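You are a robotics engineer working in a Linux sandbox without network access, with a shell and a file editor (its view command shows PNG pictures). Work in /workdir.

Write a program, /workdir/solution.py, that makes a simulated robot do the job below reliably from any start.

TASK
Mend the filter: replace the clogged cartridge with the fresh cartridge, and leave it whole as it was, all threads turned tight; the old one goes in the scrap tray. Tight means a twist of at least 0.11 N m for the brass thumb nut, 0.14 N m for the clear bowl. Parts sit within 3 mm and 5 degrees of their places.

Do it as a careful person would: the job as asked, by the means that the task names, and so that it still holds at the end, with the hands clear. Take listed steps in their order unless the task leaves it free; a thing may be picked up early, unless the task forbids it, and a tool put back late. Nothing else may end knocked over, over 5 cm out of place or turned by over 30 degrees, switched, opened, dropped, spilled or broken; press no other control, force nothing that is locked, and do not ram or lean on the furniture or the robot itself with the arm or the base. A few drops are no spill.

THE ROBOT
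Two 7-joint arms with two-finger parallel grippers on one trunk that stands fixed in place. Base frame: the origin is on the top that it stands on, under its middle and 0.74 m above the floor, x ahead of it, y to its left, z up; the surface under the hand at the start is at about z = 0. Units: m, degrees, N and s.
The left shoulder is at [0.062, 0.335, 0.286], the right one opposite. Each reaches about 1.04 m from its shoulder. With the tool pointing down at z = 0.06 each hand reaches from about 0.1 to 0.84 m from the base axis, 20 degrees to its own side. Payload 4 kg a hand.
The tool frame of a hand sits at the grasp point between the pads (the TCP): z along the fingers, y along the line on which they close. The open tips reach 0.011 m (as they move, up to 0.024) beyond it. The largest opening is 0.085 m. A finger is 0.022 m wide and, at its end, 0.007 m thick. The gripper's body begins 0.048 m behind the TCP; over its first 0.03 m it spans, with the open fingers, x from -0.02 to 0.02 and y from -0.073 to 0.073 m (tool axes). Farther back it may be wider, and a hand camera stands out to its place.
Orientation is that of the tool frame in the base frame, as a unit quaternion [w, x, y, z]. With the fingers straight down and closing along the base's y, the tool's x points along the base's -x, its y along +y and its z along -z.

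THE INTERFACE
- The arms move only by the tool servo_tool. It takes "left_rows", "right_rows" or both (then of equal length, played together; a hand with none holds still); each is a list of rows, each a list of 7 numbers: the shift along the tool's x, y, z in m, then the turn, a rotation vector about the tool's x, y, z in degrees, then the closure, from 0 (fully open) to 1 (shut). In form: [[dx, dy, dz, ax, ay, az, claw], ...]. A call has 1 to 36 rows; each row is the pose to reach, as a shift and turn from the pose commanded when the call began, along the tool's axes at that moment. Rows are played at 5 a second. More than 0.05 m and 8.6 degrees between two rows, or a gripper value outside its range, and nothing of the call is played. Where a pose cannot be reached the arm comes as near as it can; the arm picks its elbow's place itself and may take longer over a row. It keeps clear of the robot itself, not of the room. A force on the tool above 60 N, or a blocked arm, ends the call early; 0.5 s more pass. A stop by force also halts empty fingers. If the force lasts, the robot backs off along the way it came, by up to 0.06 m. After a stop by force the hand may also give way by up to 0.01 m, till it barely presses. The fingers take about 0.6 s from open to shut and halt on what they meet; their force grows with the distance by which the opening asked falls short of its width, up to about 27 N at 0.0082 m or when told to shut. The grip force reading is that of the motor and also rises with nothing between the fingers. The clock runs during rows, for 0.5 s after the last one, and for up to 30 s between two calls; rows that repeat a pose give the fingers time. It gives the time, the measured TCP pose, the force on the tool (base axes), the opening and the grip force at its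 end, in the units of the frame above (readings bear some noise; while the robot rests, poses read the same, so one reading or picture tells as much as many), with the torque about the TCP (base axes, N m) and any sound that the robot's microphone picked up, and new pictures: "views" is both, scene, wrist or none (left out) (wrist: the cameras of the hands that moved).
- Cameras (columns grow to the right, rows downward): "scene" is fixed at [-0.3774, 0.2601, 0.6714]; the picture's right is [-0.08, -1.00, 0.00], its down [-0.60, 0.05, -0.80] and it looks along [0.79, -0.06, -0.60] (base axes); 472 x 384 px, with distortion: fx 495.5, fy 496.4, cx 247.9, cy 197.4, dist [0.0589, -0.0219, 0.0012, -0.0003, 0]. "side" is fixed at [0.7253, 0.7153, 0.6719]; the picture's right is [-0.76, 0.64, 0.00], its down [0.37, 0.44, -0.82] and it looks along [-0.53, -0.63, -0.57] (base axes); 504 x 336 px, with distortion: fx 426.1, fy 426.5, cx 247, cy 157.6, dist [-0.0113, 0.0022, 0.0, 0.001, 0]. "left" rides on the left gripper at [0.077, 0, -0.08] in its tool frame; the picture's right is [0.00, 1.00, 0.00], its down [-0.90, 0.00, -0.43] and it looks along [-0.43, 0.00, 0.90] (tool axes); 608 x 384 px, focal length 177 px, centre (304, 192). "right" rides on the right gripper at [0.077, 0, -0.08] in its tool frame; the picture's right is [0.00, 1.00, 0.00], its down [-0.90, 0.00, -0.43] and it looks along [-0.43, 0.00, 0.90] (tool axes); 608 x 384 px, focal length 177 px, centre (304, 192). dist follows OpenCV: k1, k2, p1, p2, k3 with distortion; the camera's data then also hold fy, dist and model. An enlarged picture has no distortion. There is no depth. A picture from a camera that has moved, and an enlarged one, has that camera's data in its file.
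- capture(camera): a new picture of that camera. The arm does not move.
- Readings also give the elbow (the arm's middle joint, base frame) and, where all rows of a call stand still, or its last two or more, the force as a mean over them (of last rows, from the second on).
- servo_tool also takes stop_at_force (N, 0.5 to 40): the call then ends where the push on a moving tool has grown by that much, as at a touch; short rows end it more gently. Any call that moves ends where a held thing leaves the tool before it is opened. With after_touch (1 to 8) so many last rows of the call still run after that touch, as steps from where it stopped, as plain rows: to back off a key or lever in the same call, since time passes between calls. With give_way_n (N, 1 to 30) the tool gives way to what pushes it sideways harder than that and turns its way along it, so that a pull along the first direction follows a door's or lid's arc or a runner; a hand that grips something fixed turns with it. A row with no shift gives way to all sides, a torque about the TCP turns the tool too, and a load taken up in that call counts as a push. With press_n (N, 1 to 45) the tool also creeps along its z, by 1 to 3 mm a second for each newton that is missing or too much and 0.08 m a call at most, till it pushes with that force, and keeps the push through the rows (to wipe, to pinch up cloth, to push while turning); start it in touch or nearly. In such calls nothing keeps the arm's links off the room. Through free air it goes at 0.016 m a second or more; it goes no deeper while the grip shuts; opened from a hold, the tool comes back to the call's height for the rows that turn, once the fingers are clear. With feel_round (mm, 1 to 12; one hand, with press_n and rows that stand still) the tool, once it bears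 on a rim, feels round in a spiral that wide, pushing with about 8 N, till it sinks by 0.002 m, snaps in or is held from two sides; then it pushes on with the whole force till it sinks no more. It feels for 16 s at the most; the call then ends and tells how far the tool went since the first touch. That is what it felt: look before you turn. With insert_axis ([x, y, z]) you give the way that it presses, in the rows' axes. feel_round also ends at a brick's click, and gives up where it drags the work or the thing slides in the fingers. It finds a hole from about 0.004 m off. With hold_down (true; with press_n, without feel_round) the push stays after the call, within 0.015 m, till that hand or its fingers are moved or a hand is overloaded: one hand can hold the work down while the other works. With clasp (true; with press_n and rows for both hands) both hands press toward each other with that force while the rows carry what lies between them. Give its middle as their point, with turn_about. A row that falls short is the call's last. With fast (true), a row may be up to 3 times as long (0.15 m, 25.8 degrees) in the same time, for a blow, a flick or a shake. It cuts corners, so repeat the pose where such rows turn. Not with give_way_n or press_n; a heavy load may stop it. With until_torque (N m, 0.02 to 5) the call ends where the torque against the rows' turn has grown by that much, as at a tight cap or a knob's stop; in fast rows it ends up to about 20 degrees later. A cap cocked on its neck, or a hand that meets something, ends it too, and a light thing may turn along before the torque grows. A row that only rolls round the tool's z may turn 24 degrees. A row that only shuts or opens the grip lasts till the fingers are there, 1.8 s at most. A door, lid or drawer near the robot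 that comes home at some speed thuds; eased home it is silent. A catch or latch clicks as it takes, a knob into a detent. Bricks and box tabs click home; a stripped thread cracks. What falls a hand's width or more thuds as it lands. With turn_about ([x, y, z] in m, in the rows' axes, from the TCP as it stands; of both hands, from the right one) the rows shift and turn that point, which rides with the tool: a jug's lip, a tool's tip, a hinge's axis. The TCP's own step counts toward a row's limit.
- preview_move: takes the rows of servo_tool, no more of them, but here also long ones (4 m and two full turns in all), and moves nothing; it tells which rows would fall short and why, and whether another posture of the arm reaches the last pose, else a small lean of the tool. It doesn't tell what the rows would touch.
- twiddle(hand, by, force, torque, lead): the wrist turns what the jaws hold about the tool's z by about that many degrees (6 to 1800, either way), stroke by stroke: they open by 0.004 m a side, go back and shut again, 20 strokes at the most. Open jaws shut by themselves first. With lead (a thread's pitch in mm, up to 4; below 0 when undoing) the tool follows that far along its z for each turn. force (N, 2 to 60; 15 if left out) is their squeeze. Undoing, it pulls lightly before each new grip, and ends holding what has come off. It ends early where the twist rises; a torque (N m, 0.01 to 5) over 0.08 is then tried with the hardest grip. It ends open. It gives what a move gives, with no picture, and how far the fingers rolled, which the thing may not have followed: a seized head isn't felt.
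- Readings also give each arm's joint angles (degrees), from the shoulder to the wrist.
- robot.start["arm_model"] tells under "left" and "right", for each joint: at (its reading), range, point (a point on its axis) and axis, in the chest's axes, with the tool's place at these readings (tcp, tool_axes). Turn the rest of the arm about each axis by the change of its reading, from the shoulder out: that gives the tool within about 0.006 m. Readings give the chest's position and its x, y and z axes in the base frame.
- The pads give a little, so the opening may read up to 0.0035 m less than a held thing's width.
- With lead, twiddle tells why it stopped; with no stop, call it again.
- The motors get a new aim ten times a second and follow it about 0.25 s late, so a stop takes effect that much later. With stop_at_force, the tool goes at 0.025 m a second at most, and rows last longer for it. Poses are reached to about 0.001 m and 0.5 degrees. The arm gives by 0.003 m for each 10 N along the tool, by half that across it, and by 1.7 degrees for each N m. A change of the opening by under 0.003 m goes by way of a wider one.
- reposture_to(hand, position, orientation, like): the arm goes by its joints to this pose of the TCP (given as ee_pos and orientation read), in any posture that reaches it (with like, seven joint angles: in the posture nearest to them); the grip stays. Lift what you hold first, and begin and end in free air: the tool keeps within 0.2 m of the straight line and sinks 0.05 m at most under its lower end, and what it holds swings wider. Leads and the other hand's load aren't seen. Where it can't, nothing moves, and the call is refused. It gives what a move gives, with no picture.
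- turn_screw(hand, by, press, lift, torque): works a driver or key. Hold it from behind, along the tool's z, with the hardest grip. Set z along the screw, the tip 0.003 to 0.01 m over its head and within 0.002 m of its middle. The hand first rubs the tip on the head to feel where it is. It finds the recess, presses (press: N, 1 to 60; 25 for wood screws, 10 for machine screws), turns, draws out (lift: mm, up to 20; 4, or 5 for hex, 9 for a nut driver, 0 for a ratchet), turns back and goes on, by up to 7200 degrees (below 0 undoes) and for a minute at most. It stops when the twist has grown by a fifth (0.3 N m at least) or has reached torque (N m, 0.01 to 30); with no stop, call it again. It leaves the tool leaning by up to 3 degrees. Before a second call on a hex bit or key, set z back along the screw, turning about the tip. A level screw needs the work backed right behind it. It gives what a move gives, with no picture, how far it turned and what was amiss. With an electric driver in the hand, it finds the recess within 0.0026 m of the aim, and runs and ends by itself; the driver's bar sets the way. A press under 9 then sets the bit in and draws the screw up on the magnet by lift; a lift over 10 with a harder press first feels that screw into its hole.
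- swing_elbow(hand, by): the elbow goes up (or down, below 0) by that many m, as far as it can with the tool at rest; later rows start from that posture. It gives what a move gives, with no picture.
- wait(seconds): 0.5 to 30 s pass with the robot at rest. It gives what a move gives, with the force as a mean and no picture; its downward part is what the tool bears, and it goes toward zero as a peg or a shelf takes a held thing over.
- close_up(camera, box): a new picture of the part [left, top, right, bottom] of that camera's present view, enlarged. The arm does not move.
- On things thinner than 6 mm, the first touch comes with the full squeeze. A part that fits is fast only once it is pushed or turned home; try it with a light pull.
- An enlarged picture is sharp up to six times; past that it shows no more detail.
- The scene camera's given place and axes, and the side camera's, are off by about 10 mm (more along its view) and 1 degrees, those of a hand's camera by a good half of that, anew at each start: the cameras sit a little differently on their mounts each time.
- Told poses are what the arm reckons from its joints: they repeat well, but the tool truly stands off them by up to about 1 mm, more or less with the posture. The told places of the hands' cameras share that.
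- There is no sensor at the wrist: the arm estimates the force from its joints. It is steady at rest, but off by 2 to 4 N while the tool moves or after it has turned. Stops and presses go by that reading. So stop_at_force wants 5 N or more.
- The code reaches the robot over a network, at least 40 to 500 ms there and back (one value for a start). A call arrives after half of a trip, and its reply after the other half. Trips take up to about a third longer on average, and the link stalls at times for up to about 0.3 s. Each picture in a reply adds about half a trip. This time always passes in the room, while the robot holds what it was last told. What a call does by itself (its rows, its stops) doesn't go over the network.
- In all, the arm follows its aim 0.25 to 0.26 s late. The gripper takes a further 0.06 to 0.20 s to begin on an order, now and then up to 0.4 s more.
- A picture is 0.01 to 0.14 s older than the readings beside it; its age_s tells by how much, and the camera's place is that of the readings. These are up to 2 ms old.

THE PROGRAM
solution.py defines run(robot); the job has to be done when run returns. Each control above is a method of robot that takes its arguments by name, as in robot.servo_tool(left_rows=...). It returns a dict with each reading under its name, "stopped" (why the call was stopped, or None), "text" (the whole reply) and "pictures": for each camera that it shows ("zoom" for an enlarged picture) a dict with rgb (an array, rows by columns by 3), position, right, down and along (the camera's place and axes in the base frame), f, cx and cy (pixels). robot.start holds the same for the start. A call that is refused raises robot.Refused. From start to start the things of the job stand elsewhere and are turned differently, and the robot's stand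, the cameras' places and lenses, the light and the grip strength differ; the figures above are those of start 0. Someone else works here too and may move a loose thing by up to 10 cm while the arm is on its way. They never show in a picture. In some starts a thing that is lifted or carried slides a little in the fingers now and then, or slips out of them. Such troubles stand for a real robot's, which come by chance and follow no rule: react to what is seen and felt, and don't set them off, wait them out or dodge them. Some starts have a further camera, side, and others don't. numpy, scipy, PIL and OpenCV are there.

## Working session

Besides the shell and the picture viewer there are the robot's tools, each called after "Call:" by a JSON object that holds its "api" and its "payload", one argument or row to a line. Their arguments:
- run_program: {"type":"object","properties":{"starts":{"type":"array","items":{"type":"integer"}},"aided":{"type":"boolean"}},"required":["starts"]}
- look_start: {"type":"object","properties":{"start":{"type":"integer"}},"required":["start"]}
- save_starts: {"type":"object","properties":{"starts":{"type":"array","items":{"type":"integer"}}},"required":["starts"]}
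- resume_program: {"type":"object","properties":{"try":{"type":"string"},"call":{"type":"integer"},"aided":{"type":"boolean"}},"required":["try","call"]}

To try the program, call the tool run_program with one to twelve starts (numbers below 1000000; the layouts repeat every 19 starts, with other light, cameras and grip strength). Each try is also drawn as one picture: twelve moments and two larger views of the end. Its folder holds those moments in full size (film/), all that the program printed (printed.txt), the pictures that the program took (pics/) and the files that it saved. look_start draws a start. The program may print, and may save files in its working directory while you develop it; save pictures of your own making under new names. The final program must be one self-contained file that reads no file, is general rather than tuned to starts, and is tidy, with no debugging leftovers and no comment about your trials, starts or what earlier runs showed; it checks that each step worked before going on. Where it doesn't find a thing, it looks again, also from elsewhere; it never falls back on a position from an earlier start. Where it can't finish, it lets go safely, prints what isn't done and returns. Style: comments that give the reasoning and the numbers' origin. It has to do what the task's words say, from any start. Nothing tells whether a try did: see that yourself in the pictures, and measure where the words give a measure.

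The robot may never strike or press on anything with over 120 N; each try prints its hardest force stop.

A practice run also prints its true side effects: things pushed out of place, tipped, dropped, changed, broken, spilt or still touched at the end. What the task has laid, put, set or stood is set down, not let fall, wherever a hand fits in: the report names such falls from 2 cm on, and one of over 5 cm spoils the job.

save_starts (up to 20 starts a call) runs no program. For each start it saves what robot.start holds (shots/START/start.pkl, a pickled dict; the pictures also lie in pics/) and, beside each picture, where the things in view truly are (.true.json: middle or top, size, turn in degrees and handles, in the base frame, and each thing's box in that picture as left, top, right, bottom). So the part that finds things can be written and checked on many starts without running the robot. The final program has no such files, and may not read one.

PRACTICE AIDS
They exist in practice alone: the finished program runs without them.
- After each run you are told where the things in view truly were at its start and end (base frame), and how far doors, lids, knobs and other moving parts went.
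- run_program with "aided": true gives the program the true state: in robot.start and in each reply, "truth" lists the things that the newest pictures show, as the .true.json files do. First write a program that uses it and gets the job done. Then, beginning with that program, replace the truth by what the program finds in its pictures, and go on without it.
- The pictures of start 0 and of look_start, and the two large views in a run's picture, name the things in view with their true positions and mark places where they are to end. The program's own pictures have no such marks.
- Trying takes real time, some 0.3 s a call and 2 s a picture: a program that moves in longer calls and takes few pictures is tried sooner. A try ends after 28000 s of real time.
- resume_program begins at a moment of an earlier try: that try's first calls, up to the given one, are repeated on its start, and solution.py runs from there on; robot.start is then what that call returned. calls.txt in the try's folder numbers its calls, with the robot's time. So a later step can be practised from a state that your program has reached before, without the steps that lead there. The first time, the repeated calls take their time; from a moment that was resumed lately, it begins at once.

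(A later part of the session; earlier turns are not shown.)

```bash
cd /workdir && sed -n 420,800p solution.py
```

```text
    yaw: float

    def inset(self, points):
        """How far inside the tray's outer edge the points lie, seen from above."""
        local = (points - self.middle) @ level(np.array([self.yaw, self.yaw + 90])).T
        return np.min(TRAY_HALF - np.abs(local), axis=-1)


def find_nut(views):
    """Where the nut stands on the filter, roughly: the place on which most views agree. Each is
    searched on its own, since they may differ by 30 mm till the camera is calibrated."""
    seats, sights = GRID + UP * NUT.seat, []
    for view in views:
        yellow = view.shows("yellow", seats + UP * NUT.height) > 0.5
        sights += guesses(NUT, [view], seats[yellow], 4, UP[None])
    if not sights:
        raise Mishap("nothing of brass is to be seen")
    scores, places = np.array([score for score, _ in sights]), np.array([pose.middle for _, pose in sights])
    support = (length(places - places[:, None]) < 0.03) * scores ** 3  # one good match outweighs several poor ones
    return np.average(places, axis=0, weights=support[support.sum(axis=1).argmax()])


def find_tray(views):
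    """The rectangle of the tray's size that looks yellow from its floor up to its rim, or None."""
    yellow = np.mean([view.shows("yellow", GRID + UP * TRAY_RIM) * view.shows("yellow", GRID + UP * 0.01)
                      for view in views], axis=0)
    patch = GRID[:51, :51] - GRID[25, 25]
    best, tray = 0.4, None  # the fingers and their load may hide half of it
    for yaw in range(0, 180, 5):
        # Blur spreads the yellow by about 4 mm, so the pattern's edge is soft and lies that far out.
        inset = Tray(np.zeros(3), yaw).inset(patch) + 0.004
        pattern = np.clip(inset / 0.015, -1, 1) * (inset > -0.02)
        scores = cv2.filter2D(yellow, -1, pattern / pattern[pattern > 0].sum())
        if scores.max() > best:
            best, tray = scores.max(), Tray(GRID.reshape(-1, 3)[scores.argmax()], yaw)
    return tray


class Bench:
    """What is known to stand on the table."""

    def __init__(self, own_base, other_base):
        self.bases = (own_base, TALLEST), (other_base, np.inf)  # there is no way over the other arm
        self.filter = None    # the foot of its axis
        self.tray = None
        self.parts = {}       # the pose of each part that is neither held nor lost
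        self.bad_spots = []   # places that proved not to be bare
        self.sightings = np.zeros((len(LEVELS), *GRID.shape[:2]), np.uint8)

    def carve(self, view):
        """Wherever bare table is seen, the whole line of sight to it is empty."""
        bare = cv2.erode(np.float32(view.colours["thing"] < 0.35), np.ones((2, 2)))
        for count, z in zip(self.sightings, LEVELS):
            count += sample(bare, view.project(GRID + UP * z)) > 0.9

    def carved_heights(self):
        # Two sightings, since pale things may mirror the green in one view. A gap under 35 mm
        # (seven levels) does not count as room: the table also shows beneath the hoses.
        empty = ndimage.minimum_filter1d(self.sightings >= 2, 7, axis=0, origin=-3)
        empty[LEVELS >= TALLEST] = True
        return np.float32(LEVELS[empty.argmax(axis=0)])

    @cached_property
    def table(self):
        """The cells that are on the table: all within the outline of its bare top."""
        patches, _ = ndimage.label(ndimage.binary_opening(self.carved_heights() == 0, iterations=4))
        return hull(patches == np.bincount(patches[patches > 0]).argmax())

    @cached_property
    def walls(self):
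        """A wall may stand at any edge of the table but the front one, which is nearest the robot."""
        edge = GRID[~self.table][length(GRID[~self.table]).argmin()]
        front = np.rint(0.2 * edge[:2] / max(length(edge), CELL) / CELL)
        return ~hull(self.table | ndimage.shift(ndimage.binary_erosion(self.table, iterations=12), front, order=0))

    @cached_property
    def height_limit(self):
        """Carving overrates whatever hides the table behind it; this bounds it near the filter.
        The leaflet leans away from the filter, rising 1.9 for each 1 of its depth."""
        spokes, distance = GRID - self.filter, length(GRID - self.filter)
        taken = np.float32((self.carved_heights() > 0) & (distance > NECK_RADIUS))
        hidden = np.mean([sample(taken, (self.filter + share * spokes - CORNER)[..., 1::-1] / CELL)
                          for share in np.linspace(0, 1, 60)], axis=0)
        return np.select([distance < HEAD_REACH, distance < 0.3], [HEAD_TOP, 1.9 * hidden * distance], TALLEST)

    def footprint(self, part, margin):
        middle, axis = self.parts[part]
        lean = length(axis * FLAT)
        along, across = np.abs((GRID - middle) @ level(bearing(axis) + np.array([0, 90])).T).transpose(2, 0, 1)
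        beyond = np.maximum(along - lean * part.height / 2, 0)
        radius = part.width / 2
        return np.hypot(beyond / (radius * abs(axis[2]) + margin), across / (radius + margin)) < 1

    def heights(self, without=None):
        """The height of what stands on each cell, leaving out the part that the hand is after."""
        heights = np.minimum(self.carved_heights(), self.height_limit)
        if without in self.parts:
            heights[self.footprint(without, 0.008) & (heights > 0.03)] = 0  # hoses are lower, and stay
        inset, from_axis = self.tray.inset(GRID), length(GRID - self.filter)
        heights[inset > -0.012] = 0
        known = [(inset > -CELL, np.where(inset > TRAY_WALL + CELL, 0, TRAY_RIM)),
                 (from_axis < NECK_RADIUS, NECK_TOP), (from_axis < CELL, STUD_TOP), (self.walls, np.inf),
                 (length(GRID - [0.01, 0, 0]) < 0.05, 0.11)]  # the foot of the robot's post
        known += [((length(GRID - base) < 0.065) & (heights > 0), height) for base, height in self.bases]
        known += [(length(GRID - spot) < 0.03, HEAD_TOP) for spot in self.bad_spots]
        known += [(self.footprint(part, 0.002), pose.middle[2] + part.depth(pose.axis))
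                  for part, pose in self.parts.items() if part is not without]
        for cells, height in known:
            heights = np.maximum(heights, np.where(cells, height, 0))
        return heights

    def room(self, without=None):
        """A function that gives, for points, the level distance to the nearest thing as high."""
        heights = self.heights(without)
        distances = np.array([cv2.distanceTransform(np.uint8(heights <= z + CELL / 2), cv2.DIST_L2, 5)
                              - cv2.distanceTransform(np.uint8(heights > z + CELL / 2), cv2.DIST_L2, 5)
                              for z in LEVELS])

        def distance(points):
            cells = np.clip(np.rint((points - CORNER) / CELL).astype(int), 0, np.roll(distances.shape, -1) - 1)
            return CELL * (distances[cells[..., 2], cells[..., 0], cells[..., 1]] - 0.5)

        return distance

    def is_on_filter(self, part):
        pose = self.parts.get(part)
        return pose is not None and length(pose.middle * FLAT - self.filter) < 0.003 and pose.axis[2] > 0.99

    def floors(self, views):
        """Three sets of points on which a stray part may rest: wherever the views show something
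        unknown on the table, anywhere in the tray, and at any height on the filter."""
        vacant = self.table & (self.heights() < 0.1)
        for part in self.parts:
            vacant &= ~self.footprint(part, CELL)
        taken = np.mean([view.shows("thing", GRID + UP * 0.012, 0.4) for view in views], axis=0) > 0.45
        inset = self.tray.inset(GRID)
        on_table = GRID[vacant & ndimage.binary_dilation(taken) & (inset < -0.01)][::2]
        in_tray = GRID[vacant & (inset > 0.02)][::2] + UP * TRAY_FLOOR
        on_filter = GRID[length(GRID - self.filter) < 0.035][::2]
        return on_table, in_tray, np.vstack([on_filter + UP * z for z in (HEAD_TOP, NECK_TOP, NUT.loose_seat)])


# ------------------------------------------------------------------- the arm

WIDEST = 0.085
UPPER_ARM, FOREARM = 0.421, 0.314  # by the arm model
HAND = 0.31                  # from the wrist's centre to the TCP, likewise
REACH = 0.255, 0.715         # of that centre from the shoulder, a little inside the elbow's range
MOST_ROLL = 135              # of the last joint's 175; the rest is for when the elbow swings
MOST_BEND = 110              # of the wrist's 118
STIFFNESS = 2200             # N/m along the fingers, with the give of the pads
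MOST_PITCH = 50              # at 55 to its side, the camera meets the table
ALOFT = 0.34                 # at this height the fingers pass over all that is on the table
GUARD = 10                   # N: well above the 4 N by which the force reading wanders


class Stance(NamedTuple):
    """A pose of the tool (or an array of them) in which the fingers close along a level line.
    heading is the bearing of the camera's side; pitch swings the fingertips toward that side."""
    place: np.ndarray
    heading: float
    pitch: float = 0.0

    @property
    def axes(self):
        angles = np.stack(np.broadcast_arrays(self.heading, 180.0, self.pitch), axis=-1)
        return Rotation.from_euler("ZXY", angles, degrees=True).as_matrix()

    @property
    def wrist(self):
        return self.backed(HAND).place

    def moved(self, shift):
        return self._replace(place=self.place + shift)

    def backed(self, distance):
        return self.moved(-distance * self.axes[..., 2])

    def resembles(self, other):
        return ((length(self.place - other.place) < 0.06) & (np.abs(self.pitch - other.pitch) < 8)
                & (np.abs(wrap(self.heading - other.heading)) < 25))

    def select(self, index):
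        return Stance(*(field[index] for field in self))

    def then(self, *stances):
        return Stance(*(np.concatenate([field, more]) for field, *more in zip(self, *stances)))


def tip_reach(opening):
    """How far the fingertips reach past the TCP: 24 mm shut, 11 mm open, on an arc between."""
    return 0.024 - 0.013 * (opening / WIDEST) ** 2


def tip_depth(opening, pitch):
    """How far under the TCP the lowest corner of a fingertip is; a finger is 22 mm wide."""
    return tip_reach(opening) * np.cos(np.radians(pitch)) + 0.011 * np.abs(np.sin(np.radians(pitch)))


def hand_balls(opening):
    """The hand and wrist as balls: x, y, z in the tool frame, and radius."""
    pad, tip = opening / 2, tip_reach(opening)
    half = [(x, pad + 0.003, tip - 0.004, 0.004) for x in (-0.007, 0, 0.007)]               # fingertip
    half += [(x, pad + 0.007, z, 0.007) for x in (-0.005, 0.005) for z in (0.004, -0.008)]  # finger
    half += [(0, pad + 0.015, -0.035, 0.018), (0, 0.05, -0.068, 0.022)]                     # its links
    half += [(0.082, 0.01, -0.098, 0.02), (0.055, 0.025, -0.165, 0.025)]                    # camera, housing
    middle = [(0, 0, -0.07, 0.022)] + [(0, 0, z, 0.047) for z in np.linspace(-0.125, -HAND, 5)]
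    return np.vstack([half, np.array(half) * [1, -1, 1, 1], middle])


def load_balls(part, hold):
    """A held part as small balls round its two ends and its waist."""
    radius = 0.006
    across = np.cross(hold.axis, [0, 1, 0])
    spokes = np.vstack([np.zeros(3), level(np.arange(0, 360, 45))[:, :2] @ [across, [0, 1, 0]]])
    return np.array([[*(hold.middle + end * (part.height / 2 - radius) * hold.axis
                        + (part.width / 2 - radius) * spoke), radius] for end in (-1, 0, 1) for spoke in spokes])


def clearance(room, stance, balls):
    """The least level gap between the balls and anything as high as their undersides."""
    centres = stance.place[..., None, :] + balls[:, :3] @ np.swapaxes(stance.axes, -1, -2)
    return np.min(room(centres - np.outer(balls[:, 3], UP)) - balls[:, 3], axis=-1)


class Arm:
    """One arm: its latest readings, what it can reach, and its moves."""

    def __init__(self, robot, hand):
        self.robot, self.hand, self.reply = robot, hand, robot.start
        self.side = 1 if hand == "left" else -1
        self.shoulder = np.array([0.06, 0.33 * self.side, 0.286])
        self.claw = 0.0
        self.laden = False

    def reading(self, name):
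        return np.array(self.reply[f"{self.hand}_{name}"])

    @property
    def place(self):
        return self.reading("ee_pos")

    @property
    def axes(self):
        return Rotation.from_quat(np.roll(self.reading("orientation"), -1)).as_matrix()

    @property
    def stance(self):
        _, closing, fingers = self.axes.T
        heading = bearing(closing) + 90
        return Stance(self.place, heading, np.degrees(np.arctan2(fingers @ level(heading), -fingers[2])))

    def azimuth(self, place):
        return bearing(place - self.shoulder)

    def roll(self, stance):
        """The last joint is in the middle of its range when the camera faces away from the shoulder."""
        return wrap(stance.heading - self.azimuth(stance.wrist))

    def rolled(self, place, roll, pitch=0.0):
        return Stance(place, self.azimuth(place) + roll, pitch)

    def elbow(self, stance, swing=0.0):
        """Where the elbow is when it has swung that far from its highest place."""
        line = stance.wrist - self.shoulder
        span = length(line)[..., None]
        along = (UPPER_ARM ** 2 - FOREARM ** 2 + span ** 2) / (2 * span)
        side = level(bearing(line) + 90)
        out = np.cos(np.radians(swing)) * np.cross(line / span, side) + np.sin(np.radians(swing)) * side
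        return self.shoulder + along * line / span + np.sqrt(np.maximum(UPPER_ARM ** 2 - along ** 2, 0)) * out

    def reaches(self, stance):
        """Whether the stance suits the usual posture: the elbow ahead of the shoulder and the
        wrist bent down. Past either, the arm flips into postures that leave it no room to turn."""
        line, elbow = stance.wrist - self.shoulder, self.elbow(stance)
        forearm = (stance.wrist - elbow) / FOREARM
        underside = np.cross(level(bearing(line) + 90), forearm)
        x, y, z = (dot(forearm, stance.axes[..., i]) for i in range(3))  # these give the last two joints
        return ((length(line * FLAT) > REACH[0]) & (length(line) < REACH[1])
                & (dot(elbow - self.shoulder, level(bearing(line))) > 0.01)
                & (dot(underside, stance.axes[..., 2]) > 0.15) & (z > np.cos(np.radians(MOST_BEND)))
                & (np.abs(np.degrees(np.arctan2(y, x))) < MOST_ROLL + 10)
                & (np.abs(self.roll(stance)) < MOST_ROLL + 10))

    def sweep(self, goal):
        """Stances from here to the goal with the wrist on a curve round the shoulder, which
        avoids both the zone next to the shoulder and the ends of the last joint's range."""
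        here = self.stance
        roll, joint = self.roll(here), -self.side * self.reading("joint angles")[6]
        if abs(roll) > 150:  # near a half turn only the joint tells which way round the hand is
            roll = joint + wrap(roll - joint)
        ends = [[length((s.wrist - self.shoulder) * FLAT), self.azimuth(s.wrist), s.place[2], r, s.pitch]
                for s, r in ((here, roll), (goal, self.roll(goal)))]
        radius, azimuth, z, roll, even = np.linspace(*ends, 32).T  # with a few more, they fit in one call
        wrist, heading = self.shoulder * FLAT + radius[:, None] * level(azimuth), azimuth + roll
        # A leaning hand cannot roll past every heading; then it hangs straight in between.
        hanging = np.interp(np.linspace(0, 3, len(z)), range(4), [here.pitch, 0, 0, goal.pitch])
        for pitch in (even, hanging):
            overhang = HAND * np.sin(np.radians(pitch))[:, None] * level(heading)
            path = Stance(wrist + overhang + np.outer(z, UP), heading, pitch)
            if self.reaches(path)[4:-4].all():
                break
        return path

    def spaced(self, path, step):
        """The way from here along a path, cut into even rows of at most step and 8 degrees."""
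        points = np.vstack([np.hstack(self.stance), np.column_stack([np.atleast_2d(path.place), *path[1:]])])
        points[:, 3] = np.unwrap(points[:, 3], period=360)
        change = np.diff(points, axis=0)
        effort = np.cumsum([0, *np.maximum(length(change[:, :3]) / step, length(change[:, 3:]) / 8) + 1e-6])
        marks = np.linspace(0, effort[-1], int(effort[-1]) + 2)[1:]
        points = np.column_stack([np.interp(marks, effort, column) for column in points.T])
        return Stance(points[:, :3], points[:, 3], points[:, 4])

    def rows(self, path):
        """A path as shifts and turns from the present pose, with no jump at a half turn."""
        turns = Rotation.from_matrix(self.axes.T @ path.axes).as_rotvec(degrees=True)
        for before, turn in zip(turns, turns[1:]):
            if length(turn - before) > 180:
                turn *= 1 - 360 / length(turn)
        return np.hstack([(path.place - self.place) @ self.axes, turns])

    def order(self, rows):
        return {f"{self.hand}_rows": [[*map(float, row), self.claw] for row in rows]}

    def can_follow(self, path):
        return "every row is in reach" in self.robot.preview_move(**self.order(self.rows(path)))["text"]

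    def servo(self, rows, **options):
        """Play rows of shifts and turns; returns why they were stopped, if they were."""
        self.reply = self.robot.servo_tool(**self.order(rows), **options)
        # The thinnest way to hold any part is the nut's 12 mm disc.
        if self.laden and ("left the tool" in self.reply["text"] or self.reading("opening") < 0.008):
            self.laden = False
            raise Mishap("it slipped out of the fingers")
        return self.reply["stopped"]

    def follow(self, path, step=0.03, **options):
        """Move along a path, or straight to a stance; returns why it was stopped, if it was."""
        path = self.spaced(path, step)
        for first in range(0, len(path.place), 36):
            leg = path.select(slice(first, first + 36))
            if self.servo(self.rows(leg), **options):
                return self.reply["stopped"]
            if length(self.place - leg.place[-1]) > 0.008 or abs(wrap(self.stance.heading - leg.heading[-1])) > 4:
                raise Mishap("the arm fell short of its aim")
        return None

    def move(self, path, step=0.03, **options):
        """Like follow, where nothing should be in the way."""
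        if self.follow(path, step, **options):
            raise Mishap(f"the hand was stopped on its way ({self.reply['stopped']})")

    def creep(self, stance):
        self.move(stance, 0.005, stop_at_force=GUARD)

    def cross(self, path, step=0.03):
        """Move a long way. Left to itself the elbow drifts sideways by up to 3 degrees a row,
        and a wall may be near, so it is set up again every few rows."""
        path = self.spaced(path, step)
        for leg in np.array_split(np.arange(len(path.place)), len(path.place) // 6 + 1):
            self.raise_elbow()
            self.move(path.select(leg), step)
        self.raise_elbow()

    def raise_elbow(self):
        if length(self.reading("elbow") - self.elbow(self.stance)) > 0.085:  # the swing ends some 0.07 short
            self.reply = self.robot.swing_elbow(hand=self.hand, by=0.3)

    def rise(self, height):
        """Go straight up. High up or next to the trunk the hand cannot lean as far; it straightens
        as much as it must."""
        if height > self.place[2] + 0.005:
            top = self.stance.moved(UP * (height - self.place[2]))
            tops = [top._replace(pitch=pitch) for pitch in np.linspace(top.pitch, 0, int(abs(top.pitch) / 5))]
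            ways = (self.spaced(stance, 0.02) for stance in tops if self.reaches(stance))
            self.move(next(filter(self.can_follow, ways), top), 0.02)

    def open_to(self, width):
        self.claw = float(np.clip(1 - width / WIDEST, 0, 1))
        self.servo([np.zeros(6)])
```

```bash
cd /workdir && sed -n 800,1160p solution.py
```

```text
        self.servo([np.zeros(6)])

    def nudge(self, distance):
        """Shift the aim along the fingers; returns how far the tool followed."""
        before = self.place
        self.servo([[0, 0, distance, 0, 0, 0]])
        return length(self.place - before)

    def press(self, force, **options):
        """Push along the fingers till the tool sinks no more, then take the strain off the arm.
        Returns the height that it sank to."""
        for _ in range(4):
            before = self.place
            self.servo(np.zeros((6, 6)), press_n=force, **options)
            if length(self.place - before) < 0.012:  # through free air these rows go 20 mm or more
                break
        lowest, strain = self.place[2], np.clip(-self.reading("force") @ self.axes[:, 2], 0, force)
        self.nudge(-0.8 * strain / STIFFNESS)
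        return lowest

    def spin(self, angle, lead=0.0, about=np.zeros(3), **options):
        """Roll about a line along the fingers, clockwise from above, advancing by lead a turn.
        Faster than 11 degrees a row, the last joint lags and the elbow swings out to help."""
        turns = np.outer(np.linspace(0, angle, int(abs(angle) / 11) + 2)[1:], UP)
        shifts = about - Rotation.from_rotvec(turns, degrees=True).as_matrix() @ about + turns * lead / 360
        return self.servo(np.hstack([shifts, turns]), **options)

# ------------------------------------------------------------------- the job

ATTEMPTS = 10               # for each step
STROKE = 2 * MOST_ROLL
SPARE = 0.018               # the fingers open this much wider than a part, where there is room
LEAST_SPARE = 0.008
ROCK = 21                   # a part may be let go at this tilt: the tall ones topple at 33


def crowding(gap):
    """The cost of a stance that leaves this gap: none from 15 mm (three cells of the map) on,
    1 at 2 mm and steep below. All other costs are weighed against this one."""
    return ramp(gap, 0.015, 0.002) + np.maximum(0.002 - gap, 0) / 0.002


def resting_lean(skew):
    """The most nearly upright way (0, 90, -90 or 180 degrees of lean) to put down a part that
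    sits askew in the fingers. Its lean is its skew less the tool's pitch. The bench has room for
    pitches from -45 to 40, and the part rocks the rest of the way by itself."""
    leans = 0, 90, -90
    pitches = [wrap(skew - lean) for lean in leans]
    return np.select([(pitch >= -45 - ROCK) & (pitch <= 40 + ROCK) for pitch in pitches], leans, 180)


def setting_pitch(skew):
    """The tool's pitch that brings such a part exactly to that lean."""
    return wrap(skew - resting_lean(skew))


class Job:
    """The steps of the job, and the looking, checking and mending of mishaps that go with them."""

    def __init__(self, robot):
        # The hand that starts in front of the trunk is the one over the work.
        hands = sorted(("left", "right"), key=lambda hand: abs(robot.start[f"{hand}_ee_pos"][1]))
        self.arm, self.idle_arm = (Arm(robot, hand) for hand in hands)
        self.robot = robot
        self.camera = Camera(self.arm)
        self.bench = Bench(self.arm.shoulder * FLAT, self.idle_arm.shoulder * FLAT)
        self.part = None  # the part being worked on
        self.hold = None  # its pose in the tool frame, while the arm is laden
        self.mishaps = 0  # in the present step
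        self.tried = []   # the stances chosen in it; where it has to go on trying, it prefers others
        self.to_do = [("take off the clear bowl", BOWL, self.put_aside),
                      ("take off the brass thumb nut", NUT, self.put_aside),
                      ("put the clogged cartridge in the scrap tray", CLOGGED, self.put_in_tray),
                      ("put the fresh cartridge on the filter", FRESH, self.slip_on),
                      ("screw the brass thumb nut tight", NUT, self.screw_on),
                      ("screw the clear bowl tight", BOWL, self.screw_on)]

    def work(self):
        self.persist("move the other arm aside", self.park_idle_arm)
        self.persist("find the filter and the tray", self.survey)
        while self.to_do:
            title, self.part, deliver = self.to_do[0]
            self.persist(title, lambda: self.handle(deliver))
            self.to_do.pop(0)

    def attempt(self, title, action):
        try:
            action()
        except (Mishap, self.robot.Refused) as trouble:
            print(f"{title}: {trouble}")
            self.mishaps += 1
            return False
        return True

    def persist(self, title, action):
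        self.mishaps, self.tried = 0, []
        while not self.attempt(title, action):
            if self.mishaps == ATTEMPTS:
                raise Stuck(f"could not {title}")

    def handle(self, deliver):
        """One attempt at a step, from whatever state the last one left: take the part and deliver it."""
        if self.arm.laden:  # still held after a mishap: a new grip is the cure
            self.get_rid()
            if deliver == self.put_aside and not self.bench.is_on_filter(self.part):
                return
        if self.part not in self.bench.parts:
            self.find()
        in_tray = self.bench.tray.inset(self.bench.parts[self.part].middle) > TRAY_WALL
        if deliver == self.put_in_tray and in_tray and self.mishaps > ATTEMPTS / 2:
            print("The clogged cartridge fell into the tray, and lies where the fingers cannot set it down anew.")
            return
        if self.part.lead and self.bench.is_on_filter(self.part):
            self.unscrew()
        else:
            self.pick_up()
        deliver()

    def get_rid(self):
        """Empty the hand: a part that its thread holds stays there, any other goes on the table."""
        if self.comes_off():
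            self.put_aside()
        else:
            self.release()

    def withdraw(self):
        """Leave nothing in the hand, and the hand well above the work."""
        for action in (self.get_rid, self.lower_and_release):
            if self.arm.laden:
                self.attempt(f"let go of the {self.part.name}", action)
        self.attempt("lift the hand clear", lambda: self.arm.rise(ALOFT))

    # ---- getting about

    def balls(self):
        hand = hand_balls(self.arm.reading("opening"))
        return np.vstack([hand, load_balls(self.part, self.hold)]) if self.arm.laden else hand

    def route(self, goal, room):
        """The way across from over here to over the goal, 12 mm above what is mapped and above
        any part that someone may have moved. No higher: what slips from low down stays near."""
        path, balls = self.arm.sweep(goal), self.balls()
        lifts = np.arange(0, 0.35, 0.005)
        raised = path.moved(np.outer(lifts - 0.012, UP)[:, None])
        gaps = clearance(room, raised, balls)
        lowest = raised.place[..., 2] + np.min(path.axes[:, 2] @ balls[:, :3].T - balls[:, 3], axis=1)
        fine = (gaps >= np.minimum(gaps[-1], 0.008)) & (lowest > (FRESH if self.arm.laden else BOWL).height)
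        return path.moved(np.outer(ndimage.maximum_filter1d(lifts[fine.argmax(axis=0)], 5), UP))

    def lift_off(self):
        """Bring a leaning hand up into the open before its way is planned, since it may straighten."""
        if abs(self.arm.stance.pitch) > 15:
            self.arm.rise(self.route(self.arm.stance, self.bench.room()).place[0, 2])

    def travel(self, goal):
        self.lift_off()
        arm, route = self.arm, self.route(goal, self.bench.room())
        arm.rise(route.place[0, 2])
        arm.cross(route, 0.02 if arm.laden else 0.035)
        if length(arm.place - goal.place) > 0.002:
            arm.move(goal, 0.02)

    def manageable(self, ways, room):
        """Where the arm reaches the stances of all the ways, with room for its elbow (0.05 thick)
        to drift by 30 degrees."""
        elbow_room = [room(self.arm.elbow(way, swing)) > 0.05 for way in ways for swing in (-30, 30)]
        return np.all([*map(self.arm.reaches, ways), *elbow_room], axis=0)

    def choose(self, costs, stances, entries, *exits):
        """The index of the cheapest stance that the arm can get to by its entry and leave by its exits."""
        self.lift_off()
        room = self.bench.room()
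        costs = costs + (self.arm.roll(stances) / 200) ** 2 + 0.5 * sum(map(stances.resembles, self.tried))
        costs[~self.manageable([stances, entries], room)] = np.inf
        for _ in range(40):
            best = costs.argmin()
            if np.isinf(costs[best]):
                break
            stance, entry = stances.select(best), entries.select(best)
            if self.arm.can_follow(self.route(entry, room).then(entry, stance, *(way.select(best) for way in exits))):
                self.tried.append(stance)
                return best
            costs[stances.resembles(stance)] = np.inf
        self.over_filter(0.22)  # more ways are open from there; that high, any load clears the filter
        raise Mishap("the arm cannot get there")

    def over_filter(self, height=0.17):
        """Stand over the filter with the last joint centred."""
        self.travel(self.arm.rolled(self.bench.filter + UP * height, 0))

    def park_idle_arm(self):
        arm = self.idle_arm
        arm.rise(0.45)
        place = arm.shoulder * FLAT + 0.24 * level(45 * arm.side) + UP * 0.5
        roll = np.clip(-arm.side * arm.reading("joint angles")[6], -MOST_ROLL, MOST_ROLL)
        arm.move(arm.sweep(arm.rolled(place, roll)))

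    # ---- looking

    def survey(self):
        """Find the filter, calibrate the camera on its nut, and map the bench."""
        arm, camera, bench = self.arm, self.camera, self.bench
        arm.rise(0.38)
        views = []
        elsewhere = 0.06 * level(140 * self.mishaps) * (self.mishaps > 0)
        for x, y, roll in ((0.30, 0.0, 130), (0.25, 0.10, 40), (0.30, 0.0, -50), (0.22, -0.02, -135)):
            place = np.array([x, -arm.side * y, 0.38]) + elsewhere
            arm.move(arm.sweep(arm.rolled(place, -arm.side * roll, pitch=10)))
            views.append(camera.picture())
        camera.learn_table(views)

        # The leaflet has a picture of the nut, so make sure before going down to it.
        nut = find_nut(views)
        arm.move(arm.sweep(arm.rolled(nut * FLAT + UP * ALOFT, arm.side * MOST_ROLL)))
        if fit(NUT, [camera.close_up(nut, 0.05)], Pose(nut, UP), (0.008,) * 3)[0] < SEEN:
            raise Mishap("the nut is not to be seen")

        # Near and far, and off to the sides, to tell a shift of the camera from a turn.
        close_ups = []
        for roll, z, x, y in ((-135, 0.30, 0, 0.05), (-135, 0.16, 0, 0), (-45, 0.16, -0.03, 0.04), (-45, 0.26, 0, 0),
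                              (45, 0.16, 0, 0), (45, 0.20, -0.03, -0.05), (135, 0.28, 0, 0), (135, 0.16, 0, 0)):
            stance = arm.rolled(nut * FLAT + UP * z, -arm.side * roll)
            aside = stance.moved(stance.axes @ [x, y, 0])
            arm.move(arm.sweep(aside if length((aside.place - arm.shoulder) * FLAT) > REACH[0] else stance))
            views.append(camera.picture())
            close_ups.append(camera.close_up(nut, 0.035))
        bench.filter = camera.calibrate(close_ups, nut) * FLAT
        bench.tray = find_tray(views[:4])
        if bench.tray is None:
            raise Mishap("the tray is not to be seen")
        for view in views:
            bench.carve(view)
        bench.parts = {part: part.standing(bench.filter + UP * part.seat) for part in (CLOGGED, NUT, BOWL)}

        blue = np.mean([view.shows("blue", GRID + UP * FRESH.height) for view in views[:4]], axis=0)
        for score, pose in guesses(FRESH, views[:4], GRID[(blue > 0.3) & bench.table], 1, UP[None]):
            if score > SEEN:  # if not, it is searched for when it is needed
                bench.parts[FRESH] = pose

    def circle(self, target):
        """Go to three places aloft that see the target from different sides, about 25 degrees
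        off the vertical, and yield a picture from each. They also add to the map."""
        offsets = np.arange(-0.3, 0.31, 0.05)
        x, y, heading = combinations(offsets, offsets, np.arange(0, 360, 30))
        places = target * FLAT + np.column_stack([x, y, np.full_like(x, ALOFT)])
        stances = Stance(places, heading, np.zeros_like(x))
        eyes = (places + 0.077 * level(heading)) * FLAT
        ahead = np.sum((target - places) * level(heading), axis=1)
        costs = 10 * np.abs(length(eyes - target * FLAT) - 0.18)
        costs += crowding(clearance(self.bench.room(), stances, self.balls()) - 0.02)
        costs[np.abs(ahead) > 0.15] = np.inf  # behind the fingers, or out of the picture
        for _ in range(3):
            best = self.choose(costs, stances, stances)
            self.travel(stances.select(best))
            view = self.camera.picture()
            self.bench.carve(view)
            yield view
            costs += 3 * ramp(length(eyes - eyes[best]), 0.28, 0)

    def find(self):
        """Look for the part, first round the hand and then farther and farther afield."""
        part, bench = self.part, self.bench
        self.arm.open_to(WIDEST)
        last_seen = self.arm.place * FLAT
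        self.arm.rise(0.15)
        for target in (last_seen, *(bench.filter + 0.25 * level(angle) for angle in (-90, 90, 180, 0))):
            views = list(self.circle(target))
            likely = [guess for floors, count in zip(bench.floors(views), (3, 1, 1))
                      for guess in guesses(part, views, floors, count)]
            if any(self.inspect(guess) for _, guess in sorted(likely, key=lambda guess: -guess[0])):
                return
            if part is BOWL and target is last_seen and self.feel_for_bowl():
                return
        raise Stuck(f"the {part.name} is nowhere to be seen")

    def feel_for_bowl(self):
        """Against the black head the bowl's ring does not show, so there it is felt for. The
        fingers close to less than its width, but not as far as the cartridge. A bowl that hangs
        askew lets them pass on two sides only, so each attempt comes from another."""
        arm, roll = self.arm, (0, 90, 45, -45)[self.mishaps % 4]
        self.over_filter(0.19)
        arm.spin(-roll)
        arm.creep(self.on_axis(BOWL.loose_seat, roll))
        arm.open_to(BOWL.width - 0.01)
        if arm.reading("opening") > BOWL.width - 0.005:
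            self.bench.parts[BOWL] = BOWL.standing(self.bench.filter + UP * BOWL.loose_seat)
        arm.open_to(WIDEST)
        return BOWL in self.bench.parts

    def inspect(self, guess):
        """Look at a likely place from three sides; if the part is there, note how it lies."""
        part = self.part
        views = [self.camera.close_up(guess.middle, part.height / 2 + 0.04) for _ in self.circle(guess.middle)]
        score, pose = locate(part, views, guess, [] if part is BOWL else self.bench.parts.values())  # it may cover them
        if score > SEEN:
            self.bench.parts[which_cartridge(views, pose) if part in (FRESH, CLOGGED) else part] = pose
        return part in self.bench.parts

    def confirm(self, within):
        """See that the part still is where it was; returns by how little it is off."""
        part = self.part
        before = self.bench.parts.pop(part)
        view = self.camera.close_up(before.middle, part.height / 2 + 0.03)
        score, pose = fit(part, [view], before, (0.005, 0.005, 0))
        if score < STILL_THERE:
            raise Mishap("it is no longer where it was")
        if part is NUT:  # from so near, its collar adds 0.06 or more when it is on top
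            other_score, other = fit(part, [view], Pose(before.middle, -before.axis), (0.005, 0.005, 0))
            pose = other if other_score > score + 0.04 else pose
        self.bench.parts[part] = pose
        if length(pose.middle - before.middle) > within or pose.axis @ before.axis < 0:
            raise Mishap("it is not quite as it was")
        return pose.middle - before.middle

    def held_pose(self):
        return Pose(self.arm.place + self.arm.axes @ self.hold.middle, self.arm.axes @ self.hold.axis)

    @property
    def skew(self):
        """How far the held part's top leans from the wrist toward the camera."""
        return np.degrees(np.arctan2(self.hold.axis[0], -self.hold.axis[2]))

    def check_hold(self):
        """See whether the nut has slid or turned in the fingers. One view tells depth less well than
        the grip was aimed, so a new pose is believed only where it matches clearly better. The
        long parts are seen too nearly end on for this; a slide of theirs shows when they touch."""
        if self.part is not NUT:
            return
        arm, pose = self.arm, self.held_pose()
        view = self.camera.close_up(pose.middle, 0.028)
        fits = [fit(NUT, [view], pose, (0.002 * wide, 0.0005, 0.003 * wide), (0, 5 * wide, 0), arm.axes)
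                for wide in (1, 3)]
        score, seen = max(fits, key=lambda found: found[0])
        match = matcher(NUT, [view], pose.middle, 0.0013)
        if score > SEEN and match(*seen)[0] > 1.25 * match(*pose)[0]:
            self.hold = Pose((seen.middle - arm.place) @ arm.axes * [1, 0, 1], seen.axis @ arm.axes)

    def check_home(self):
        """See from above that the part sits on the filter's axis at the height of its seat."""
        part = self.part
        home = part.standing(self.bench.filter + UP * part.seat)
        self.over_filter()
        score, pose = fit(part, [self.camera.close_up(home.middle, 0.045)], home, (0.0004, 0.0004, 0.004))
        if score < STILL_THERE or abs(pose.middle[2] - home.middle[2]) > 0.004:
            del self.bench.parts[part]
            raise Mishap("it is not seen on its seat")

    # ---- taking hold

    def grip(self):
        """Shut the fingers, check by their opening that they have the part, and note how it sits."""
        part, arm = self.part, self.arm
        pose = self.bench.parts.pop(part)
        arm.open_to(0)
        if abs(arm.reading("opening") - part.width) > 0.005:  # the pads give by up to 3.5 mm
            arm.open_to(part.width + SPARE)
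            raise Mishap("the fingers did not close on it")
        # Closing centres the part between the pads and squares it to them.
        middle, axis = np.array([pose.middle - arm.place, pose.axis]) @ arm.axes * [1, 0, 1]
        self.hold = Pose(middle, axis / length(axis))
        arm.laden = True
```

```bash
cd /workdir && sed -n 1160,1515p solution.py
```

```text
        arm.laden = True

    def release(self):
        self.bench.parts[self.part] = self.held_pose()
        self.arm.laden = False
        self.arm.open_to(self.part.width + SPARE)

    def plan_grasp(self):
        """The stance to grip the part in and the opening to come with. Along its axis is best;
        failing that, a grip from which it can be put down more nearly upright."""
        part = self.part
        middle, axis = self.bench.parts[part]
        # Past -30 the camera is too near the table to make out the part.
        heading, pitch, end = combinations(bearing(axis) + np.arange(0, 360, 10), np.arange(-30, MOST_PITCH + 1, 5),
                                           [1, -1] if part.reversible else [1])
        axes = np.outer(end, axis)
        stances = Stance(middle + part.pinch * axes, heading, pitch).backed(part.ahead)
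        floor = max(middle[2] - part.depth(axis), 0)
        too_low = floor + 0.003 + tip_depth(part.width, pitch) - stances.place[:, 2]
        stances = stances.moved(np.outer(np.maximum(too_low, 0), UP))

        room, balls = self.bench.room(without=part), hand_balls(part.width + LEAST_SPARE)
        gaps = np.min([clearance(room, stances.backed(back), balls) for back in (0, 0.02, 0.05, 0.08)], axis=0)
        skew = wrap(np.degrees(np.arctan2(np.sum(axes * level(heading), axis=1), axes[:, 2])) + pitch)
        askance = np.abs(level(heading + 90) @ axis)  # the sine of its angle to the pads
        costs = crowding(gaps) + 10 * askance + 2 * ramp(np.abs(skew), 0, 5) + np.abs(pitch) / 100
        costs += np.abs(resting_lean(skew)) / 45 + ramp(np.abs(setting_pitch(skew)), 30, 65)
        costs[(askance > 0.3) | (gaps < -0.015)] = np.inf
        best = self.choose(costs, stances, stances.backed(0.08), stances.moved(UP * 0.08))
        self.bench.parts[part] = Pose(middle, axes[best])
        return stances.select(best), part.width + np.clip(LEAST_SPARE + 2 * gaps[best] - 0.006, LEAST_SPARE, SPARE)

    def pick_up(self):
        """Take hold of a loose part. One that cannot be gripped where it is gets shoved for the next attempt."""
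        arm = self.arm
        try:
            stance, opening = self.plan_grasp()
        except Mishap:
            self.shove()
            raise
        self.travel(stance.backed(0.08))
        arm.open_to(opening)
        stance = stance.moved(self.confirm(0.006))
        # Someone may move it while the hand comes, so look again with the tips just short of it.
        arm.creep(stance.backed(self.part.width * 0.7 + 0.012))
        stance = stance.moved(self.confirm(0.003))
        arm.follow(stance, 0.005, stop_at_force=GUARD)
        if length(arm.place - stance.place) > 0.004:
            arm.move(arm.stance.backed(0.05))
            if self.mishaps >= 2:
                self.shove()
            self.bench.parts.pop(self.part, None)
            raise Mishap("the fingers met something on their way to it")
        self.grip()

    def plan_shove(self):
        """Where the shut fingertips begin and end a push of 50 mm that takes the part away from
        tall things, and rather toward the filter. They begin 18 mm short of it."""
        part, bench = self.part, self.bench
        middle, axis = bench.parts[part]
        room = bench.room(without=part)
        way, heading, pitch = combinations(np.arange(0, 360, 15), np.arange(0, 360, 15), np.arange(-40, 41, 10))
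        way = level(way)
        extent = part.depth(np.outer(way @ axis, UP))
        tips = middle - way * (extent[:, None] + 0.018) - UP * (part.depth(axis) - max(part.width / 3, 0.011))
        starts = Stance(tips, heading, pitch).backed(tip_reach(0) - 0.005)
        ends = starts.moved(0.068 * way)
        gaps = np.min([clearance(room, stances, hand_balls(0))
                       for stances in (starts.backed(0.07), starts, starts.moved(0.034 * way), ends)], axis=0)
        goals = middle + 0.05 * way
        costs = crowding(gaps) + crowding(np.minimum(room(goals), room((goals + middle) / 2)) - part.width / 3)
        costs += 10 * length(goals - bench.filter) - 40 * np.minimum(room(goals + UP * 0.06), 0.1)
        costs[gaps < -0.005] = np.inf
        best = self.choose(costs, starts, starts.backed(0.07), ends, ends.backed(0.07))
        return starts.select(best), ends.select(best)

    def shove(self):
        """Push a part that the fingers cannot get round into the open."""
        if self.bench.is_on_filter(self.part):
            return
        self.arm.open_to(0)
        try:
            start, end = self.plan_shove()
            self.travel(start.backed(0.07))
        finally:
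            del self.bench.parts[self.part]
        self.arm.creep(start)
        self.arm.follow(end, 0.003, stop_at_force=GUARD)
        self.arm.move(self.arm.stance.backed(0.07), 0.015)

    # ---- putting down

    def carrying(self, middles, heading, pitch):
        """The stances that bring the held part's middle to those places."""
        stances = Stance(middles, heading, pitch)
        return stances.moved(-stances.axes @ self.hold.middle)

    def resting_on(self, floors, heading, pitch):
        """The stances in which the held part, or else a fingertip, just touches the floor points."""
        stances = self.carrying(floors, heading, pitch)
        rise = np.maximum(self.part.depth(stances.axes @ self.hold.axis),
                          floors[..., 2] + tip_depth(self.part.width, pitch) - stances.place[..., 2])
        return stances.moved(np.multiply.outer(rise, UP))

    def touch_down(self, floor, heading, pitch):
        """Lower the part till it bears; says whether that was on the floor point. It may have slid
        down in the fingers a little, while anything in the way is at least as thick as the nut."""
        arm, stance = self.arm, self.resting_on(floor, heading, pitch)
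        touched = arm.follow(stance.moved(UP * 0.012), 0.005, stop_at_force=GUARD)
        touched = touched or arm.follow(stance._replace(place=stance.place * FLAT), 0.002, stop_at_force=6)
        early = arm.place[2] - stance.place[2]
        if early > 0.003:  # should it touch as early at the next place, that will be right
            self.hold = self.hold._replace(middle=self.hold.middle - early * UP @ arm.axes)
        return bool(touched) and early < 0.01

    def let_go(self):
        self.release()
        self.arm.move(self.arm.stance.backed(self.part.width * 0.7 + 0.03), 0.015)

    def lower_and_release(self):
        self.arm.follow(self.arm.stance.moved(-UP * self.arm.place[2]), 0.004, stop_at_force=6)
        self.let_go()

    def plan_spot(self):
        """A bare place near the filter with room to put the part down and to take it again."""
        part, bench, room = self.part, self.bench, self.bench.room()
        spots = GRID[::3, ::3][ndimage.binary_erosion(bench.table, iterations=12)[::3, ::3]]
        margins = np.minimum(room(spots), -bench.tray.inset(spots)) - max(part.width, part.height) / 2
        usable = (margins > 0.005) & (length(spots - bench.filter) < 0.35) & (spots[:, 0] > 0.08)
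        spots, margins = spots[usable], margins[usable]
        costs = 6 * length(spots - bench.filter) + 2 * ramp(margins, 0.045, 0.005)
        for pose in bench.parts.values():  # leave room for the hand at the other parts too
            costs += 2 * ramp(length(spots - pose.middle * FLAT), 0.12, 0.06)

        lean, exact = int(resting_lean(self.skew)), setting_pitch(self.skew)
        tilts = np.sign(exact) * np.linspace(0, ROCK, 4 if abs(exact) > 15 else 1)
        index, heading, tilt = combinations(np.arange(len(spots)), np.arange(0, 360, 20),
                                            tilts[np.abs(exact - tilts) <= MOST_PITCH])
        stances = self.resting_on(spots[index], heading, exact - tilt)

        def cost(turn, pitch):
            ways = [Stance(stances.place, heading + turn, pitch).backed(back) for back in (0, 0.07)]
            gaps = np.min([clearance(room, way, hand_balls(part.width + SPARE)) for way in ways], axis=0)
            return np.where(self.manageable(ways, room) & (gaps > 0), crowding(gaps - 0.008), np.inf)

        again = cost(0, 0)
        if lean:  # it is best taken again with a leaning hand, from the one end or the other
            turn = 180 * (lean == -90)
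            again = np.min([again + 4, cost(turn, -30), cost(turn + 180, 30)], axis=0)
        costs = costs[index] + cost(0, stances.pitch) + again + (tilt / 15) ** 2
        best = self.choose(costs, stances, stances.moved(UP * 0.06), stances.backed(0.06))
        return spots[index[best]], stances.select(best)

    def put_aside(self):
        """Set the part down on the table, as nearly upright as its grip allows, and see that it stays."""
        part = self.part
        spot, stance = self.plan_spot()
        self.travel(stance.moved(UP * 0.06))
        skew = self.skew
        self.check_hold()
        if abs(wrap(self.skew - skew)) > 15:
            raise Mishap("it has turned in the fingers")
        if not self.touch_down(spot, stance.heading, stance.pitch):
            self.bench.bad_spots.append(spot)
            raise Mishap("it did not come to rest on the table")
        lean = np.radians(resting_lean(skew))
        axis = np.cos(lean) * UP + np.sin(lean) * level(stance.heading)
        self.let_go()
        pose = Pose(self.bench.parts.pop(part).middle * FLAT + UP * part.depth(axis), axis)
        if abs(setting_pitch(skew)) <= 15:
            self.bench.parts[part] = pose
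            self.confirm(0.015)
        elif not self.inspect(pose):
            raise Mishap("it did not stay where it was put")

    def look_for_tray(self):
        """The tray is loose, so it is looked for anew whenever it matters. Where the fingers hide
        too much of it for that, it will do that none of its place shows as bare table."""
        view = self.camera.picture()
        tray = find_tray([view])
        if tray is None and view.shows("thing", GRID + UP * TRAY_RIM)[self.bench.tray.inset(GRID) > CELL].mean() > 0.97:
            return
        tray = tray or find_tray(list(self.circle(self.bench.tray.middle)))
        if tray is None:
            raise Mishap("the tray is not to be seen")
        self.bench.tray = tray

    def plan_tray_spot(self):
        """Upright in the tray's middle if the arm reaches that; else off the middle, leaning or lying."""
        tray = self.bench.tray
        along, heading, lean = combinations(np.linspace(-0.03, 0.03, 5), np.arange(0, 360, 15),
                                            [0, -10, 10, -20, 20, -30, 30, -90, 90])
        spots = tray.middle + np.outer(along, level(tray.yaw)) + UP * TRAY_FLOOR
        pitch = wrap(self.skew - lean)
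        stances = self.resting_on(spots, heading, pitch)
        balls = np.vstack([hand_balls(self.part.width + SPARE), load_balls(self.part, self.hold)])
        gaps = clearance(self.bench.room(), stances, balls)
        costs = crowding(gaps) + 20 * np.abs(along) + np.sqrt(np.abs(lean) / 10)
        costs[(np.abs(pitch) > MOST_PITCH) | (gaps < -0.005)] = np.inf
        best = self.choose(costs, stances, stances.moved(UP * 0.06), stances.backed(0.06))
        return spots[best], stances.select(best)

    def put_in_tray(self):
        """Set the part down on the tray's floor, making sure of the tray before and after the descent."""
        bench = self.bench
        inside = TRAY_WALL + self.part.width / 2
        for _ in range(4):
            spot, stance = self.plan_tray_spot()
            self.travel(stance.moved(UP * 0.06))
            self.look_for_tray()
            if bench.tray.inset(spot) < inside + 0.012 or self.arm.place[2] > stance.place[2] + 0.07:
                continue
            landed = self.touch_down(spot, stance.heading, stance.pitch)
            bench.tray = find_tray([self.camera.picture()]) or bench.tray
            if landed and bench.tray.inset(spot) > inside - CELL:
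                break
        else:
            raise Mishap("it did not come to rest in the tray")
        self.let_go()
        self.arm.rise(0.16)
        # Standing or lying, a cartridge shows 100 square mm (four cells) or more of its blue caps.
        view = self.camera.picture()
        bench.tray = find_tray([view]) or bench.tray
        if np.sum(view.shows("blue", GRID + UP * TRAY_RIM)[bench.tray.inset(GRID) > 0]) < 3:
            del bench.parts[self.part]
            raise Mishap("it is not seen in the tray")

    # ---- work on the filter

    def on_axis(self, foot, roll):
        """The stance for gripping the part when it stands on the filter with its foot that high."""
        part = self.part
        return self.arm.rolled(self.bench.filter + UP * (foot + part.height / 2 + part.pinch + part.ahead), roll)

    def regrip(self, foot, roll):
        """Open, roll round the part and take it again."""
        arm, stance = self.arm, self.on_axis(foot, roll)
        self.release()
        self.bench.parts[self.part] = self.part.standing(self.bench.filter + UP * foot)
        arm.spin(arm.roll(arm.stance) - roll)
        if length(arm.place - stance.place) > 0.0012:  # poses are reached to about a millimetre
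            arm.move(stance)
        self.grip()

    def comes_off(self):
        """Pull by 5 mm. A free part follows; a thread holds it, and the arm gives at about 10 N."""
        if self.arm.nudge(-0.005) > 0.0025:
            return True
        self.arm.nudge(0.005)
        return False

    def unscrew(self):
        """Undo the part in long strokes, rising with its thread, and end holding it."""
        part, arm = self.part, self.arm
        foot = self.bench.parts[part].middle[2] - part.height / 2
        self.over_filter()
        arm.open_to(part.width + SPARE)
        arm.spin(MOST_ROLL)
        arm.creep(self.on_axis(foot, -MOST_ROLL))
        self.grip()
        for _ in range(int(part.turns * 360 / STROKE) + 5):  # some to spare, should the pads slip
            arm.spin(-STROKE, part.lead, self.hold.middle * FLAT)
            foot += part.lead * STROKE / 360
            if foot > part.loose_seat + part.lead / 10 and self.comes_off():
                return
            foot = min(foot, part.loose_seat)
            self.regrip(foot, -MOST_ROLL)
        raise Mishap("it does not come off its thread")

    def held_square(self):
        slid = self.hold.middle - [0, 0, self.part.pinch + self.part.ahead]
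        return abs(self.skew) < 4 and length(slid) < 0.005

    def lower_onto_filter(self, roll):
        """Bring the part down the filter's axis till it bears on its seat or its thread."""
        part, arm = self.part, self.arm

        def at(foot, roll=roll):
            stance = arm.rolled(self.bench.filter + UP * foot, roll)
            return stance.moved(-stance.axes @ (self.hold.middle - self.hold.axis * part.height / 2))

        for _ in range(4):  # each new grip from the table rights it by up to a quarter turn
            if not self.held_square():
                self.put_aside()
                self.pick_up()
        above = NUT.seat + NUT.height + 0.012
        if self.held_square():
            self.travel(at(above, 0))
            arm.move(at(above))  # rolled from the middle, the elbow swings equally to both sides
            self.check_hold()
        if not self.held_square():
            raise Mishap("it does not sit square in the fingers")
        arm.follow(at(part.loose_seat - 0.008), 0.003, stop_at_force=8)
        too_high = arm.press(8) - at(part.loose_seat).place[2]
        # On the stud's tip the nut stands 4 mm too high or more, and the cartridge 64 mm.
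        leeway = 0.0025 if part is NUT else 0.025
        if too_high > leeway:
            too_high = arm.press(8, feel_round=4) - at(part.loose_seat).place[2]
        if too_high > leeway:
            raise Mishap("it does not go down onto the filter")
        if too_high > 0.0025:
            # It has slid in the fingers or caught on the neck. Being round the stud it cannot
            # fall, so new grips from two sides may square and centre it where it is.
            for turn in (90, 0):
                self.regrip(part.loose_seat, roll - turn)

    def slip_on(self):
        self.lower_onto_filter(0)
        self.let_go()
        self.check_home()

    def screw_on(self):
        """Start the part on its thread, run it down in long strokes and tighten it."""
        part, arm = self.part, self.arm
        self.lower_onto_filter(MOST_ROLL)
        # A light push during the first stroke makes the thread take. The part is let go of
        # only once a pull has shown that it did.
        arm.spin(STROKE, about=self.hold.middle * FLAT, press_n=5)
        arm.nudge(-5 / STIFFNESS)
        if self.comes_off():
            raise Mishap("its thread did not take")
        # Long strokes feel the twist only coarsely, so they end a quarter turn short of tight.
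        left, stiff = part.turns * 360 - STROKE, False
        while left > 100 and not stiff:
            self.regrip(part.seat + part.lead * left / 360, MOST_ROLL)
            stiff = arm.spin(min(STROKE, left - 90), part.lead, self.hold.middle * FLAT, until_torque=0.5)
            left -= MOST_ROLL - arm.roll(arm.stance)
        self.regrip(part.seat + part.lead * left / 360, 60)
        self.release()
        if self.tighten() < left - 75:
            raise Mishap("its thread bound before it was home")
        self.bench.parts[part] = part.standing(self.bench.filter + UP * part.seat)
        if part is NUT:
            self.check_home()

    def tighten(self):
        """Turn to the torque till a further try meets it with next to no turn; returns the whole turn."""
        part, arm = self.part, self.arm
        turned = []
        for _ in range(8):
            arm.reply = self.robot.twiddle(hand=arm.hand, by=540, lead=1000 * part.lead, force=25, torque=part.torque)
            turned.append(abs(arm.reply["fingers rolled"]))
            if "torque asked for" in (arm.reply["stopped"] or "") and turned[-1] < 15:
                arm.open_to(part.width + SPARE)
                return sum(turned)
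        raise Mishap("it does not get tight")


def run(robot):
    job = Job(robot)
    try:
        job.work()
        print("The filter is mended: fresh cartridge in, nut and bowl tight, old cartridge in the tray.")
    except Exception as reason:  # Stuck as a rule; whatever it is, the hand still has to come away
        print(f"Stopped: {reason}. Not done: {'; '.join(title for title, _, _ in job.to_do)}.")
    job.withdraw()
```

```bash
cd /workdir && cat dev/build.sh; ls src; for f in src/*.py; do echo "== $f"; head -3 $f | cat -A | cut -c1-90; done
```

```text
#!/bin/bash
# build.sh [extra harness files...] : final program + harness
cd /workdir; cat src/[a-z]_*.py "$@" > solution.py; python3 -m pyflakes solution.py 2>/dev/null; python3 -m py_compile solution.py && wc -l solution.py
a_head.py
b_vision.py
c_bench.py
d_arm.py
e_job.py
== src/a_head.py
"""Mend the filter: swap the clogged cartridge for the fresh one and close it up tight.$
$
One arm does the work and sees with its hand camera; the other is moved out of the way.$
== src/b_vision.py
$
# -------------------------------------------------------------------- seeing$
$
== src/c_bench.py
$
# ----------------------------------------------------------------- the bench$
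$
== src/d_arm.py
$
# ------------------------------------------------------------------- the arm$
$
== src/e_job.py
$
# ------------------------------------------------------------------- the job$
$
```

```bash
cd /workdir && echo "" >> src/d_arm.py && dev/build.sh && diff solution.py dev/solution_v4.py; md5sum solution.py; cp solution.py dev/solution_v5.py
```

```text
1516 solution.py
827d826
< 
af73b8e821cfae9e63d2815c5da1f259  solution.py
```

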